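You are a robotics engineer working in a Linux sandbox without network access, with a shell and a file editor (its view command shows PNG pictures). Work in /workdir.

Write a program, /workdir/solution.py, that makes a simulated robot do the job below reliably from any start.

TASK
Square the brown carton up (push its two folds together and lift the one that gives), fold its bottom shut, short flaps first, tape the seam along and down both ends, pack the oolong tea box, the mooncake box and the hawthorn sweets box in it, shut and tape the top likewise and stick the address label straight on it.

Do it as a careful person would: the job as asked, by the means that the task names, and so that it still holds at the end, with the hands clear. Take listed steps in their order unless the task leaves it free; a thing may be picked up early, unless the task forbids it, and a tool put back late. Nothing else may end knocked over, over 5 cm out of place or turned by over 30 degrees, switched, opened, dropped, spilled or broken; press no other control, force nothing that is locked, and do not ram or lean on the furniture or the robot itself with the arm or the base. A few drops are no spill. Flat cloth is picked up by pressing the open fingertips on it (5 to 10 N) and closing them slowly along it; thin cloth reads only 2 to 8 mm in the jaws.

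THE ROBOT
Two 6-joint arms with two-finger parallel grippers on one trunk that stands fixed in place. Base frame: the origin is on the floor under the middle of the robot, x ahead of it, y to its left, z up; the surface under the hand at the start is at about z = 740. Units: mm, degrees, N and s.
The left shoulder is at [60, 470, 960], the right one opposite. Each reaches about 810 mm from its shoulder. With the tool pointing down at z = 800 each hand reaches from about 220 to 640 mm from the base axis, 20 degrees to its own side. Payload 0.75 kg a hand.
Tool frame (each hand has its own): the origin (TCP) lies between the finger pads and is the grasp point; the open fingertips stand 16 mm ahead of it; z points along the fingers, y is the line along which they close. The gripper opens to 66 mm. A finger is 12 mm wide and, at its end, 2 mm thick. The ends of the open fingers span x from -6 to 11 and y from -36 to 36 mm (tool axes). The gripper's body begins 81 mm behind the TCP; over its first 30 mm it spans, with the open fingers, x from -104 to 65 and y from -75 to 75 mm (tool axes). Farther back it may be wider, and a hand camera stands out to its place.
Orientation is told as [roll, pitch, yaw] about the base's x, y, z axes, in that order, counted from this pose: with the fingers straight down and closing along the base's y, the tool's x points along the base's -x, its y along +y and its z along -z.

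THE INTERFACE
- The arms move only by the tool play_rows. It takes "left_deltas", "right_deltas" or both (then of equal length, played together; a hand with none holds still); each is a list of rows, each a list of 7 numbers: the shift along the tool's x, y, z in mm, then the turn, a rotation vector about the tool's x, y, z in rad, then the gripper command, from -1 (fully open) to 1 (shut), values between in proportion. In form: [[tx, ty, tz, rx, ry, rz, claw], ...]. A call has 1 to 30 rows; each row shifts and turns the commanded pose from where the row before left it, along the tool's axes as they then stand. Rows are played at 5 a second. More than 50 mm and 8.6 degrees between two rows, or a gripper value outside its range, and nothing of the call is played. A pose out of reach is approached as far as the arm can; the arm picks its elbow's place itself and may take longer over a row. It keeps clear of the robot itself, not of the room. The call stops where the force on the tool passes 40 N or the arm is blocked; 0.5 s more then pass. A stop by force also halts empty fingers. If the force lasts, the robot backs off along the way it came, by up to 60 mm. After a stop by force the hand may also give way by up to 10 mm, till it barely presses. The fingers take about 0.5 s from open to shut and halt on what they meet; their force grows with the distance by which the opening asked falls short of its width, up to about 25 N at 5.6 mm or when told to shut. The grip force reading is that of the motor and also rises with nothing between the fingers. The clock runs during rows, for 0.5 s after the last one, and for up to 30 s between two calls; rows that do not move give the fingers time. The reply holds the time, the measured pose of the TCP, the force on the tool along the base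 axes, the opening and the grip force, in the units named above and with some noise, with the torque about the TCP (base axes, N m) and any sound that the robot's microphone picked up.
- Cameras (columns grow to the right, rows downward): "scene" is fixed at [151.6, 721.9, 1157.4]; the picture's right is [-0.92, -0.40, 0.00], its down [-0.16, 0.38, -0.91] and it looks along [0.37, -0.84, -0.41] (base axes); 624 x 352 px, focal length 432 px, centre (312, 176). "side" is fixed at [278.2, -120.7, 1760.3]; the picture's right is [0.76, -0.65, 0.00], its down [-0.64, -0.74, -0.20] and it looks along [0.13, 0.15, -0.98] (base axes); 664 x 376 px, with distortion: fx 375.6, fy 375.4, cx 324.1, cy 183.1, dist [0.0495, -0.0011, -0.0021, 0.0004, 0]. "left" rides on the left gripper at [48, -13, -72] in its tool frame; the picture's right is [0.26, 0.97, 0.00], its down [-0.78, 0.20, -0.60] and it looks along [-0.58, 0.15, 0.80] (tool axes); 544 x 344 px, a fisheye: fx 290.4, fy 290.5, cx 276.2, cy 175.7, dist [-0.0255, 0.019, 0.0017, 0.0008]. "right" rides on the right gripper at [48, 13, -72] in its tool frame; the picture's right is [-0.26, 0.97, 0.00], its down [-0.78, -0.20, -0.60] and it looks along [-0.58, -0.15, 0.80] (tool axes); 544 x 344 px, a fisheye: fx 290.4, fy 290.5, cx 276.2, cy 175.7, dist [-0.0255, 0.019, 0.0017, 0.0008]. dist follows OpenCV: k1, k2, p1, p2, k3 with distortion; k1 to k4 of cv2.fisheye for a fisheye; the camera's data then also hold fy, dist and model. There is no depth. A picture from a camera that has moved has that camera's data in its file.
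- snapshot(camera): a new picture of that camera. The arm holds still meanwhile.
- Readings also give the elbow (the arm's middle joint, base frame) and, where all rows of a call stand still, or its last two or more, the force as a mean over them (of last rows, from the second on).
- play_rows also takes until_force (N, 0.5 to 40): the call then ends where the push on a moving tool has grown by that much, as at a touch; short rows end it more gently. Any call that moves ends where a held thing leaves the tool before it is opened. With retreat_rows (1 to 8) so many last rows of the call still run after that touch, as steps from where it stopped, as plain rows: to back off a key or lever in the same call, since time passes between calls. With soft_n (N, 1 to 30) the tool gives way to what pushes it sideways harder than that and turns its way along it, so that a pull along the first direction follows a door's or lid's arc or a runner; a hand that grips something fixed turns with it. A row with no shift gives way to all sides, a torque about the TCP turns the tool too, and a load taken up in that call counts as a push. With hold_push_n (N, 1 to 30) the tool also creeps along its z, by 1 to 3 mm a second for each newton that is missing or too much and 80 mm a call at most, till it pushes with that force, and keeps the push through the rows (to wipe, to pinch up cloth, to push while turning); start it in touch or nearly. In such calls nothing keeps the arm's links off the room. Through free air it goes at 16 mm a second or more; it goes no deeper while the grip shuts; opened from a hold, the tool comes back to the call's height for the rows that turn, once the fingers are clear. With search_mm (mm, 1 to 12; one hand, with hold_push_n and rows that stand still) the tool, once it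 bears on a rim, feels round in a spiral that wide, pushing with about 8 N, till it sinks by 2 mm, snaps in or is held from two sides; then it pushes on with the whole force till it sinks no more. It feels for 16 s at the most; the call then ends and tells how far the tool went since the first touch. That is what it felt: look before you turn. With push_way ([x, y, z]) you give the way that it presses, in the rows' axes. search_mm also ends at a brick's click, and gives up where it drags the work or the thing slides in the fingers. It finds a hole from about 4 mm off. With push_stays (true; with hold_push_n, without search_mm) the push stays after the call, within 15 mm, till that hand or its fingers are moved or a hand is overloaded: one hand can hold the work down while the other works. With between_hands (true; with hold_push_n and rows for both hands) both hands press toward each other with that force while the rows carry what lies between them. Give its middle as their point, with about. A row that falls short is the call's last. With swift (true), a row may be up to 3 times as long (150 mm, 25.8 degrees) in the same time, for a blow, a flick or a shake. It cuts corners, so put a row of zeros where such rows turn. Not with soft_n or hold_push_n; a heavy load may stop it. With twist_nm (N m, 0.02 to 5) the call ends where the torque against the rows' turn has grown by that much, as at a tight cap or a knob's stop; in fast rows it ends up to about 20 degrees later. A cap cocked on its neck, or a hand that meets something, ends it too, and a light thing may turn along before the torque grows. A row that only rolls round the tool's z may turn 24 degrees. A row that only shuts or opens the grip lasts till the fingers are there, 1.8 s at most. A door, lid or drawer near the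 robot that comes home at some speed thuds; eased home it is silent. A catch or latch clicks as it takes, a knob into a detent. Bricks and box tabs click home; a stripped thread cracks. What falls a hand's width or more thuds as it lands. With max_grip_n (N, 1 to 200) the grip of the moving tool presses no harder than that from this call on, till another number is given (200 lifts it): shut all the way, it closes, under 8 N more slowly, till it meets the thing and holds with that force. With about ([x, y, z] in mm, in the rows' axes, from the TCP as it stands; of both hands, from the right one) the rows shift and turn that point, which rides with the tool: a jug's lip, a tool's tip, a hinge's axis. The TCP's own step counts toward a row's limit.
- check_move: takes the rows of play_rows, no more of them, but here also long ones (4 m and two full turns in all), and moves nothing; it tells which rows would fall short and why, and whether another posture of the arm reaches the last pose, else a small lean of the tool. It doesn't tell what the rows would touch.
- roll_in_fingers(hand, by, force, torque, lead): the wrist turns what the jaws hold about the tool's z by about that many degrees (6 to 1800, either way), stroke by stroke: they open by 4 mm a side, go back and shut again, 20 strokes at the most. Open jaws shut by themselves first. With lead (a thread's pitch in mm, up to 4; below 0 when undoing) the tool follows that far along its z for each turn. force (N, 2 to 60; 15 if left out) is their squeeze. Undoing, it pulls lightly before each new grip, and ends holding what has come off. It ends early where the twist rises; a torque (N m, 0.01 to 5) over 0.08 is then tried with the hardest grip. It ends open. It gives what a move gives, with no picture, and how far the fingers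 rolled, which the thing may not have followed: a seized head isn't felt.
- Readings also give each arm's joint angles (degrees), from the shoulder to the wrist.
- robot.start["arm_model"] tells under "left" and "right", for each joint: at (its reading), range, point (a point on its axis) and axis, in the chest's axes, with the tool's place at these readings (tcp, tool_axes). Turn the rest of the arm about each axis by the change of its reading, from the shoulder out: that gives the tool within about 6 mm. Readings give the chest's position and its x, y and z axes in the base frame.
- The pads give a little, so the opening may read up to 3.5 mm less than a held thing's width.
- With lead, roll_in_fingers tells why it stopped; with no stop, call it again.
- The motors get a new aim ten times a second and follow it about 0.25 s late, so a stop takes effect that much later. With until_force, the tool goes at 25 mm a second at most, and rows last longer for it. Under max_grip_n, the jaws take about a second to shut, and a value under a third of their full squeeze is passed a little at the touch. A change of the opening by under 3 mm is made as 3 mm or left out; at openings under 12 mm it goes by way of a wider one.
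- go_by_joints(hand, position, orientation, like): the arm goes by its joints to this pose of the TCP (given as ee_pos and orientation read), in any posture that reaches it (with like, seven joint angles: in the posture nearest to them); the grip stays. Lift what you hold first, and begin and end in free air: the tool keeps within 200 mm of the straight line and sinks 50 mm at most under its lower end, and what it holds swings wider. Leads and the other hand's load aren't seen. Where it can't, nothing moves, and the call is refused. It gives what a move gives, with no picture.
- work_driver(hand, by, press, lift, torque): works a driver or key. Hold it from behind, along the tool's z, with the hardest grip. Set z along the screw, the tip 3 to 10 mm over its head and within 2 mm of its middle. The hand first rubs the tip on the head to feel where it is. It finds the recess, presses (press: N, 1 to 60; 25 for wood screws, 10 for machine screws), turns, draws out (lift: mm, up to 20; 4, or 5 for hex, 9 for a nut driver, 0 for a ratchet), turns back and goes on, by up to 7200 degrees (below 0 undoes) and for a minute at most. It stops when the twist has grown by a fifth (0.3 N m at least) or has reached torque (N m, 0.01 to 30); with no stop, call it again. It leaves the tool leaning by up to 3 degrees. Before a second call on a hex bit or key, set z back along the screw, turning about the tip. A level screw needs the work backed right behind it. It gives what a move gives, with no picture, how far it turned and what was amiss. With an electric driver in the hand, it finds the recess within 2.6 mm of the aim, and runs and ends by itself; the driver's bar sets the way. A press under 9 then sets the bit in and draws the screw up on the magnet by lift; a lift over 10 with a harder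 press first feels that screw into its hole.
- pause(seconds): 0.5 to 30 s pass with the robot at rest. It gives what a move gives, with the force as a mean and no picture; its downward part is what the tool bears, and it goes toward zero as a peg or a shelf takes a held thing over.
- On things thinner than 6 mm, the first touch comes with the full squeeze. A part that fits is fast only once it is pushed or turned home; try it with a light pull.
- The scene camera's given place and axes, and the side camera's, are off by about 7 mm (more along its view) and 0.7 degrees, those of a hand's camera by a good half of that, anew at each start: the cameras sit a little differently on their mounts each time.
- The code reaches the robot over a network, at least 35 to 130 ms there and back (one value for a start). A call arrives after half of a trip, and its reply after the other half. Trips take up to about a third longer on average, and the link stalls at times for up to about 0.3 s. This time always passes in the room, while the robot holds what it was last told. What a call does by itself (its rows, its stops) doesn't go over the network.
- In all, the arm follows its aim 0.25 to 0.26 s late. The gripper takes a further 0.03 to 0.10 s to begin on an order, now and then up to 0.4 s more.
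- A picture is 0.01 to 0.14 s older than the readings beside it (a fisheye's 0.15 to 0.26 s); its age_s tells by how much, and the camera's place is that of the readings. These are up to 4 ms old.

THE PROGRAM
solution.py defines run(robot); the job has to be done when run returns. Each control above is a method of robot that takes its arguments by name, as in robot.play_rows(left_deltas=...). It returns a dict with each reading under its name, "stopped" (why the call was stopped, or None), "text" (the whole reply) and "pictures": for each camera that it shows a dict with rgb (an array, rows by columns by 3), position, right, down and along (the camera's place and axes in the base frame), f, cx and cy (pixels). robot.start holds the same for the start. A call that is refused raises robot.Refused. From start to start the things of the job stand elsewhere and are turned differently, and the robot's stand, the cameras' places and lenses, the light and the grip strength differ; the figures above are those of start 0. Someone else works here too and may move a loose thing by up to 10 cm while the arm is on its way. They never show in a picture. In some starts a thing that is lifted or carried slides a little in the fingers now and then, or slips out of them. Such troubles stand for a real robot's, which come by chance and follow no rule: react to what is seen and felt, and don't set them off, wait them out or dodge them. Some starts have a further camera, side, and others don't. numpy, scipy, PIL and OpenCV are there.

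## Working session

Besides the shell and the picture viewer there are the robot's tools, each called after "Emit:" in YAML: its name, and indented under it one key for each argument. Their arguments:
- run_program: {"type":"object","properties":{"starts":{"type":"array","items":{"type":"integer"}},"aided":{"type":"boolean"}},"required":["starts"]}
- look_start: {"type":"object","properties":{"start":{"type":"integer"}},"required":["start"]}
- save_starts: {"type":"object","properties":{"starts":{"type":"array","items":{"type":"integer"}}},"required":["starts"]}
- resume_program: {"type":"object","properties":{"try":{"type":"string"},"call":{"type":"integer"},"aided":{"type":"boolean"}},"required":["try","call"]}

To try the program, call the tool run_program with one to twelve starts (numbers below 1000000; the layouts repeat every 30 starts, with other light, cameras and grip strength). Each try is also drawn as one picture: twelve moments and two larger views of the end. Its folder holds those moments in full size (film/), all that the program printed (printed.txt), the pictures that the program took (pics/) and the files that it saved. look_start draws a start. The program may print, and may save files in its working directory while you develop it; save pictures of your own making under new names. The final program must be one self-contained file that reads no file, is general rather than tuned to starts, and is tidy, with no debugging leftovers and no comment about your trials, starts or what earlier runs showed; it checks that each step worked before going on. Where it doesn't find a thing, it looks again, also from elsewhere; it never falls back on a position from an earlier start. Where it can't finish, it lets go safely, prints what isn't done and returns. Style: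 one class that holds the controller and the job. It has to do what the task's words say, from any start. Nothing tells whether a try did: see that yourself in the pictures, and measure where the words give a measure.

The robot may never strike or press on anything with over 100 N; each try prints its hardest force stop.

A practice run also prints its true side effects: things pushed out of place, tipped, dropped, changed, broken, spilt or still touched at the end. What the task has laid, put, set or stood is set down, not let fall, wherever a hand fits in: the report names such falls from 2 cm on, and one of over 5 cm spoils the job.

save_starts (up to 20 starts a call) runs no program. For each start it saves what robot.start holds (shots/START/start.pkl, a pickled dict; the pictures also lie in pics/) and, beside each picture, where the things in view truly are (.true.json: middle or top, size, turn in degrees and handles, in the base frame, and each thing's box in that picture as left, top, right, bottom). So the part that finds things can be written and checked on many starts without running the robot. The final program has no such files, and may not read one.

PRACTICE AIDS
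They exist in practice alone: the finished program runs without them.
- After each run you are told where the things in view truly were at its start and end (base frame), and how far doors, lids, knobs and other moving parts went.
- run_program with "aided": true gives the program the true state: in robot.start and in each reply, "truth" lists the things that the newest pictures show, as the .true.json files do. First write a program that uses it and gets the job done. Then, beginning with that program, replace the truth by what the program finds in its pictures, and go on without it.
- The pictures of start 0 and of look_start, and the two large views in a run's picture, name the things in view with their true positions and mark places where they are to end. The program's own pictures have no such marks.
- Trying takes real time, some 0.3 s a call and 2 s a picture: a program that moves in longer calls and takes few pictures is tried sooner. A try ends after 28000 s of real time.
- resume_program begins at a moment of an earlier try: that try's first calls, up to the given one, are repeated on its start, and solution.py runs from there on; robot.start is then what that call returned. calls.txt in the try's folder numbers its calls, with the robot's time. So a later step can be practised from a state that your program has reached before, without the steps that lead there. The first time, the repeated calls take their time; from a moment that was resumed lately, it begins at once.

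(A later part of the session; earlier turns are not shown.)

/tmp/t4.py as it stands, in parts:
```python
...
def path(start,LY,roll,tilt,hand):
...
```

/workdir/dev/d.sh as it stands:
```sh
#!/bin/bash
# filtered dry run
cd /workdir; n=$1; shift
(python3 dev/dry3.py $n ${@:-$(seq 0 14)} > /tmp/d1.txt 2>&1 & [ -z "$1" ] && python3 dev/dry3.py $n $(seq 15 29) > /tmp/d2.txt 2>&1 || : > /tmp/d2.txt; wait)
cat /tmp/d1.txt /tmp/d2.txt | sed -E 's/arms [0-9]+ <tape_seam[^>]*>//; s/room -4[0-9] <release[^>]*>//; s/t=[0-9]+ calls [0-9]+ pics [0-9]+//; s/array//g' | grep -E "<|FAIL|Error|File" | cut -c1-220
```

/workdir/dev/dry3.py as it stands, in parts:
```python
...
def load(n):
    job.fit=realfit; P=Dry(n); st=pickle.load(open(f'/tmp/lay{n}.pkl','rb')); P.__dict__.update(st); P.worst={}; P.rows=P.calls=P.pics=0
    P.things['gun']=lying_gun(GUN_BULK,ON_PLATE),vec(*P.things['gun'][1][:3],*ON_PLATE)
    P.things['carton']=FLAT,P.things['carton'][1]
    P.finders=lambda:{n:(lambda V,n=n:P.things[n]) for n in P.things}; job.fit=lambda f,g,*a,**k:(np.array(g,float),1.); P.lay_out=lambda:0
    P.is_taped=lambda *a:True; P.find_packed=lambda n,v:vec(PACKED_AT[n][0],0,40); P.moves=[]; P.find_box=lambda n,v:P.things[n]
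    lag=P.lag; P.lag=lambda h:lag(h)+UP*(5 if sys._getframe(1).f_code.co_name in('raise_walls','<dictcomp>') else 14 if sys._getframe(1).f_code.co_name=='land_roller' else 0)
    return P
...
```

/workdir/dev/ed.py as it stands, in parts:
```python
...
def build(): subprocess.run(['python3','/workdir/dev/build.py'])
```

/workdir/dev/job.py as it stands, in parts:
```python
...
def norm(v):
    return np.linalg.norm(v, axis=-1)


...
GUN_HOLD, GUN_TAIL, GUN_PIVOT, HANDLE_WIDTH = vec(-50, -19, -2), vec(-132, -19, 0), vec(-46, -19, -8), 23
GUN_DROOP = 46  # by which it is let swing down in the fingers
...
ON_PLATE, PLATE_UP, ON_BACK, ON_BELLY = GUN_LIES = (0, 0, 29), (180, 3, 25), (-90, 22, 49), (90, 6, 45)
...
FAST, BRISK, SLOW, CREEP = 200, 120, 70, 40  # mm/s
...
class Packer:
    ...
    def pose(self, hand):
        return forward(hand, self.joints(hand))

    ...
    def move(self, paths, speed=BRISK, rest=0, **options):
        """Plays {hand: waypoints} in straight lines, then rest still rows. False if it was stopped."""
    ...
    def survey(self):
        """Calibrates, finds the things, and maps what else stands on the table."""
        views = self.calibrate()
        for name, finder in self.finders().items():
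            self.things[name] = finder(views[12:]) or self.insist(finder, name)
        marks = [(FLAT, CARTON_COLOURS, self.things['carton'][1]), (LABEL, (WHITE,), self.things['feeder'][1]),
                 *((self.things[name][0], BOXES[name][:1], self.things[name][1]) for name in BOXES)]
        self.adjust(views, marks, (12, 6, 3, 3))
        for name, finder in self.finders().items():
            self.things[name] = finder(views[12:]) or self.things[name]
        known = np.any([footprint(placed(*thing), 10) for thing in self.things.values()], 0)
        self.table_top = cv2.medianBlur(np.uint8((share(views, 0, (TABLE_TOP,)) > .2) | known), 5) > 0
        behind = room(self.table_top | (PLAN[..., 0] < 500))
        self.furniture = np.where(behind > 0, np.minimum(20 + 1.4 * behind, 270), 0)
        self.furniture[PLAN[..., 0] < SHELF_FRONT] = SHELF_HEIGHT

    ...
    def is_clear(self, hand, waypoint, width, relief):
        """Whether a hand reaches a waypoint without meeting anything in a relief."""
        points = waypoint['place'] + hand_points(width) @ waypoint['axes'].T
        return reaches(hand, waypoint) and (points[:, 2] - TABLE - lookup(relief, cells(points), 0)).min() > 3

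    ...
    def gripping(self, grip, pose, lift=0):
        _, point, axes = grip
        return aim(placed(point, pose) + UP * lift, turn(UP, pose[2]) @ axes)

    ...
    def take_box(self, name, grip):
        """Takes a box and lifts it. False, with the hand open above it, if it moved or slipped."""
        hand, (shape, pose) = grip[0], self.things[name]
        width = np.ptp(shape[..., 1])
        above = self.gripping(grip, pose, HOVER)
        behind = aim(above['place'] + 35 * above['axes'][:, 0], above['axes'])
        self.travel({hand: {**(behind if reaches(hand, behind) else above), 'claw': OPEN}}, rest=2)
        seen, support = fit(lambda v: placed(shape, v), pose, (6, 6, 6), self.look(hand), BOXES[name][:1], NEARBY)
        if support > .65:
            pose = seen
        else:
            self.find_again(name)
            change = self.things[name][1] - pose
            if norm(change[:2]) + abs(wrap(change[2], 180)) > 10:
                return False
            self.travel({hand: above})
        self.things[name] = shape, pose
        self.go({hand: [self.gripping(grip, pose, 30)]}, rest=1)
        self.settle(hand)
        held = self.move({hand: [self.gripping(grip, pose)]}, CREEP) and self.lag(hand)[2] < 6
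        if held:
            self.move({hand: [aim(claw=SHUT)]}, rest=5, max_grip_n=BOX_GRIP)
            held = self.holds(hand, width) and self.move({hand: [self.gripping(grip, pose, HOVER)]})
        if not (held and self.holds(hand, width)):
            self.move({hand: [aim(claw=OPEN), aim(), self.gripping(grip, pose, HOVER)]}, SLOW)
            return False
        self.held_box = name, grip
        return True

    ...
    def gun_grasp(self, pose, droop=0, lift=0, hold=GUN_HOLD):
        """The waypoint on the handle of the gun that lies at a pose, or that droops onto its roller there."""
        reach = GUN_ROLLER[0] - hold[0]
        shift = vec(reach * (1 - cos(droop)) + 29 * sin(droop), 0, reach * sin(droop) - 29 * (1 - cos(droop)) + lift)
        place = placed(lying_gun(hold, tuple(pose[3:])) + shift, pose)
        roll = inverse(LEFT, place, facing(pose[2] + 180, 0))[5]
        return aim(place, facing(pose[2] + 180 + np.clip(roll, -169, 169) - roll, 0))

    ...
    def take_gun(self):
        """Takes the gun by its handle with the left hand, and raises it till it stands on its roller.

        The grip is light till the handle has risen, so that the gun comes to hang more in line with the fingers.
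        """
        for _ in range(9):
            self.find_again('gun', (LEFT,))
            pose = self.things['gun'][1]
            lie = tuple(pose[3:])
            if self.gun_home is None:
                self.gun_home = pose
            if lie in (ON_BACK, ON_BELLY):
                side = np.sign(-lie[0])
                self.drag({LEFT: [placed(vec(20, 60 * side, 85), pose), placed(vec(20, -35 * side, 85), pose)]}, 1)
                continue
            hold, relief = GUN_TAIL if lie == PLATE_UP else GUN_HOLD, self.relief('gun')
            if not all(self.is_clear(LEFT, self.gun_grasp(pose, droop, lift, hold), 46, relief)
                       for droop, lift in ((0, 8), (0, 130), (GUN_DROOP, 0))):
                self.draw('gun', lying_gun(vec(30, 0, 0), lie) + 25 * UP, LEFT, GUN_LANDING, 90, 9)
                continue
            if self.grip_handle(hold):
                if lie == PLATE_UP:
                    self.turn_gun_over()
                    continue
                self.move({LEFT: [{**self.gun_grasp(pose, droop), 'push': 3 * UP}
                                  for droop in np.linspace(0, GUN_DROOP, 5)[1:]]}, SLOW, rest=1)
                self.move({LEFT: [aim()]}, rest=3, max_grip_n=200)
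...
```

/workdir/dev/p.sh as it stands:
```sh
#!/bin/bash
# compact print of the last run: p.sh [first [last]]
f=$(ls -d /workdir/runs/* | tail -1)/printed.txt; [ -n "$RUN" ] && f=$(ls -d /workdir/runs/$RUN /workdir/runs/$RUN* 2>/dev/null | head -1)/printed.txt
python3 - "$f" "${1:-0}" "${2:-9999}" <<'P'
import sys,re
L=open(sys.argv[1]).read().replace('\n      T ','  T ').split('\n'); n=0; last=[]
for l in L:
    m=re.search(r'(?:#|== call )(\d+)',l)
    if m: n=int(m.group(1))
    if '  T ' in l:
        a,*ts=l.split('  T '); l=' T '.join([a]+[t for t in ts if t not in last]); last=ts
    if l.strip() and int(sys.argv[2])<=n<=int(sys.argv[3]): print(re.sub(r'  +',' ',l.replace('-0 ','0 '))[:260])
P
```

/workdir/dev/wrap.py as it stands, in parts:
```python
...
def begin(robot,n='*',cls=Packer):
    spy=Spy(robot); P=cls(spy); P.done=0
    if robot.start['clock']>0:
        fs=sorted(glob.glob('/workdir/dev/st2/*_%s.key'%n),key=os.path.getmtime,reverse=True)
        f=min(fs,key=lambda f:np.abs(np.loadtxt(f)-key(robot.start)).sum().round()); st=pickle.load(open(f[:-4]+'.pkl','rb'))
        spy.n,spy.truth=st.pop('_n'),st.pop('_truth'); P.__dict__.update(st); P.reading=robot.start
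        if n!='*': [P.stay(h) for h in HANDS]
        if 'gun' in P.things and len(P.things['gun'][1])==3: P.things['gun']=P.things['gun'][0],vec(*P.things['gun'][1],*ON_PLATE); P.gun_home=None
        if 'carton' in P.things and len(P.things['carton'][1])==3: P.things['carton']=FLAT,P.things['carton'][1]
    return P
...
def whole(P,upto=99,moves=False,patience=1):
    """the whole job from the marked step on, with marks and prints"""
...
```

```bash
cd /workdir; python3 - <<'E'
import sys; sys.path.insert(0,'dev'); from ed import *
rep('60',"""            hold, relief = GUN_TAIL if lie == PLATE_UP else GUN_HOLD, self.relief('gun')
            if not all(self.is_clear(LEFT, self.gun_grasp(pose, droop, lift, hold), 46, relief)
                       for droop, lift in ((0, 8), (0, 130), (GUN_DROOP, 0))):
""","""            hold = GUN_TAIL if lie == PLATE_UP else GUN_HOLD
            relief = self.relief('gun') * (norm(pose[:2] - self.gun_home[:2]) > 40)
            if not all(self.is_clear(LEFT, self.gun_grasp(pose, droop, lift, hold), 46, relief)
                       for droop, lift in ((0, 8), (0, 130), (GUN_DROOP, 0))):
""")
rep('60',"""            if self.gun_home is None:
                self.gun_home = pose
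""","")
rep('40',"""        known = np.any(""","""        self.gun_home = self.things['gun'][1]
        known = np.any(""")
build()
E
sed -i "s/P.things\['carton'\]=FLAT,P.things\['carton'\]\[1\]$/P.things['carton']=FLAT,P.things['carton'][1]; P.gun_home=P.things['gun'][1]/" dev/dry3.py
grep -n "gun_home" dev/wrap.py dev/dry3.py | cut -c1-200; grep -n -E '!!|FAIL|NOT YET' runs/114_start10/printed.txt | grep -v heard | cut -c1-220
```

```text
dev/wrap.py:26:        if 'gun' in P.things and len(P.things['gun'][1])==3: P.things['gun']=P.things['gun'][0],vec(*P.things['gun'][1],*ON_PLATE); P.gun_home=None
dev/dry3.py:7:    P.things['carton']=FLAT,P.things['carton'][1]; P.gun_home=P.things['gun'][1]
133:   !!#395 ['stopped in row 4 (left hand): the force on the tool passed its limit at 40 N (the readings are from after the stop); the commanded pose is now the measured one']
134:FAIL #396 pack the mooncake box RuntimeError('the mooncake box is not in the hand') [('pack_box', 1788)]
140:NOT YET #417 pack the mooncake box
193:   !!#604 ['the right wrist leant on something, up to 7 N']
194:   !!#605 ['the right wrist leant on something, up to 8 N']
```

```bash
cd /workdir; RUN=114_start10 dev/p.sh 333 440 | cut -c1-200; sed -n '380,398p' runs/114_start10/calls.txt | cut -c1-150; ls runs/114_start10/pics | grep -E '^(3[6-9]|40).*png' | tr '\n' ' '
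```

```text
== call 333 t=574 pack the oolong tea box T 305 8 792 y55 t90 kb=90 kt=-67 fb=90 ft=-50 lb=91 lw=90 rb=90 T oolong tea box [388.0, -8.0, 768.0] yaw=145.0 tilt=0 foot_top_z=[747.0, 788.0]
 fit find_box [610.5 52.5 88.5] 0.91
 fit find_box [573.9 80. 88.8] 0.94
 fit find_box [573.8 79.9 88.7] 0.94
 fit take_box [574.4 82.2 88.5] 0.92
 fit find_box [422.4 306.6 -0.3] 0.86
 fit find_carton [369.9 51.2 60.1 -69.7 1. -53.5 1.2] 0.87
 fit take_box [422.8 305.3 -0.3] 0.94
 !!#395 ['stopped in row 4 (left hand): the force on the tool passed its limit at 40 N (the readings are from after the stop); the commanded pose is now the measured one']
FAIL #396 pack the mooncake box RuntimeError('the mooncake box is not in the hand') [('pack_box', 1788)]
 #396 l 425 304 888 lag 2 -1 5 F 0 0 -3 w 65.9 || r 320 -249 1064 lag 0 0 0 F 0 0 1 w 65.9 T 305 89 792 y61 t90 kb=90 kt=-67 fb=90 ft=-50 lb=90 lw=90 rb=90
Trying to pack the mooncake box: the mooncake box is not in the hand
 fit find_carton [370. 51.3 60.2 -69.8 1. -53.6 1.4] 0.86
 fit find_box [477.1 311.9 -0. ] 0.81
NOT YET #417 pack the mooncake box
 fit find_box [477.1 311.8 -0.2] 0.84
 fit take_box [477.1 310.8 -0.4] 0.91
 fit find_carton [374.1 58.7 59.9 -69. 1.2 -53.4 0.7] 0.87
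380 635.4 s play_rows
381 637.8 s play_rows
382 639.2 s play_rows
383 640.8 s play_rows
384 644.2 s play_rows
385 644.2 s snapshot
386 644.4 s snapshot
387 644.5 s snapshot
388 644.7 s snapshot
389 648.9 s play_rows
390 649.0 s snapshot
391 650.7 s play_rows
392 651.7 s play_rows
393 652.7 s play_rows
394 653.7 s play_rows
395 655.0 s play_rows
396 657.4 s play_rows
397 659.0 s pause
398 660.1 s play_rows
361_left.png 362_right.png 363_scene.png 364_side.png 367_left.png 368_right.png 369_scene.png 370_side.png 379_left.png 380_right.png 381_scene.png 382_side.png 384_left.png 385_right.png 386_scene.png 387_side.png 389_left.png 406_left.png 407_right.png 408_scene.png 409_side.png 
```

```bash
cd /workdir; python3 - <<'E'
import sys; sys.path.insert(0,'dev'); from ed import *
rep('40',"held = self.move({hand: [self.gripping(grip, pose)]}, CREEP) and","held = self.move({hand: [self.gripping(grip, pose)]}, CREEP, until_force=22) and")
build()
E
sed -i 's/P.is_taped=lambda \*a:True;/P.is_taped=lambda *a:True; P.find_feeder=lambda v:None;/' dev/dry3.py
cat > solution.py <<'E'
import sys; sys.path.insert(0,'/workdir/dev')
from wrap import *
def run(robot):
    P=begin(robot); whole(P,patience=2)
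E
time dev/d.sh 14 | cut -c1-170 | head -40; nproc
```

```text
1 stick the la  arms 32 joint 33 q6 18 room 8 <label:1884.stick_label:1874 ('r', 31, ([ 187., -112.,  843.]))>
3 stick the la  arms 32 joint 27 q6 19 room 8 <label:1884.stick_label:1874 ('r', 31, ([ 187., -112.,  843.]))>
7 stick the la  arms 32 joint 33 q6 15 room 8 <label:1884.stick_label:1874 ('r', 31, ([ 187., -112.,  843.]))>
9 stick the la  arms 32 joint 28 q6 16 room 8 <label:1884.stick_label:1874 ('r', 31, ([ 187., -112.,  843.]))>
11 pack the moo  arms 198 joint 20 q6 32 room 6 <shift_box:1042.take_box:978 ('r', 17, ([ 620., -289.,  821.]))>
12 square the c  arms 113 joint 31 q6 31 room 6 <square:1180.raise_walls:1245 ('l', 50, ([420., 280., 804.]))>
12 turn the car  arms 148 joint 24 q6 22 room 7 <turn_over:1413 ('l', 147, ([306., 294., 843.]))>
20 pack the haw  arms 215 joint 6 q6 10 room 7 <shift_box:1042.take_box:978 ('r', 16, ([ 575., -194.,  822.]))>
21 turn the car  arms 148 joint 24 q6 22 room 7 <turn_over:1413 ('l', 147, ([306., 294., 843.]))>
22 stick the la  arms 32 joint 33 q6 14 room 8 <label:1884.stick_label:1874 ('r', 31, ([ 187., -112.,  843.]))>
23 stick the la  arms 32 joint 33 q6 24 room 8 <label:1884.stick_label:1874 ('r', 31, ([ 187., -112.,  843.]))>
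24 stick the la  arms 32 joint 33 q6 15 room 8 <label:1884.stick_label:1874 ('r', 31, ([ 187., -112.,  843.]))>
25 square the c  arms 113 joint 23 q6 14 room 4 <square:1180.raise_walls:1245 ('l', 46, ([402., 364., 802.]))>
25 stand it on   arms 182 joint 22 q6 27 room 8 <stand_up:1275 ('l', 20, ([183.,  97., 843.]))>
25 stick the la  arms 32 joint 33 q6 16 room 8 <label:1884.stick_label:1874 ('r', 31, ([ 187., -112.,  843.]))>
2
real	1m57.544s
user	3m44.693s
sys	0m2.020s
```

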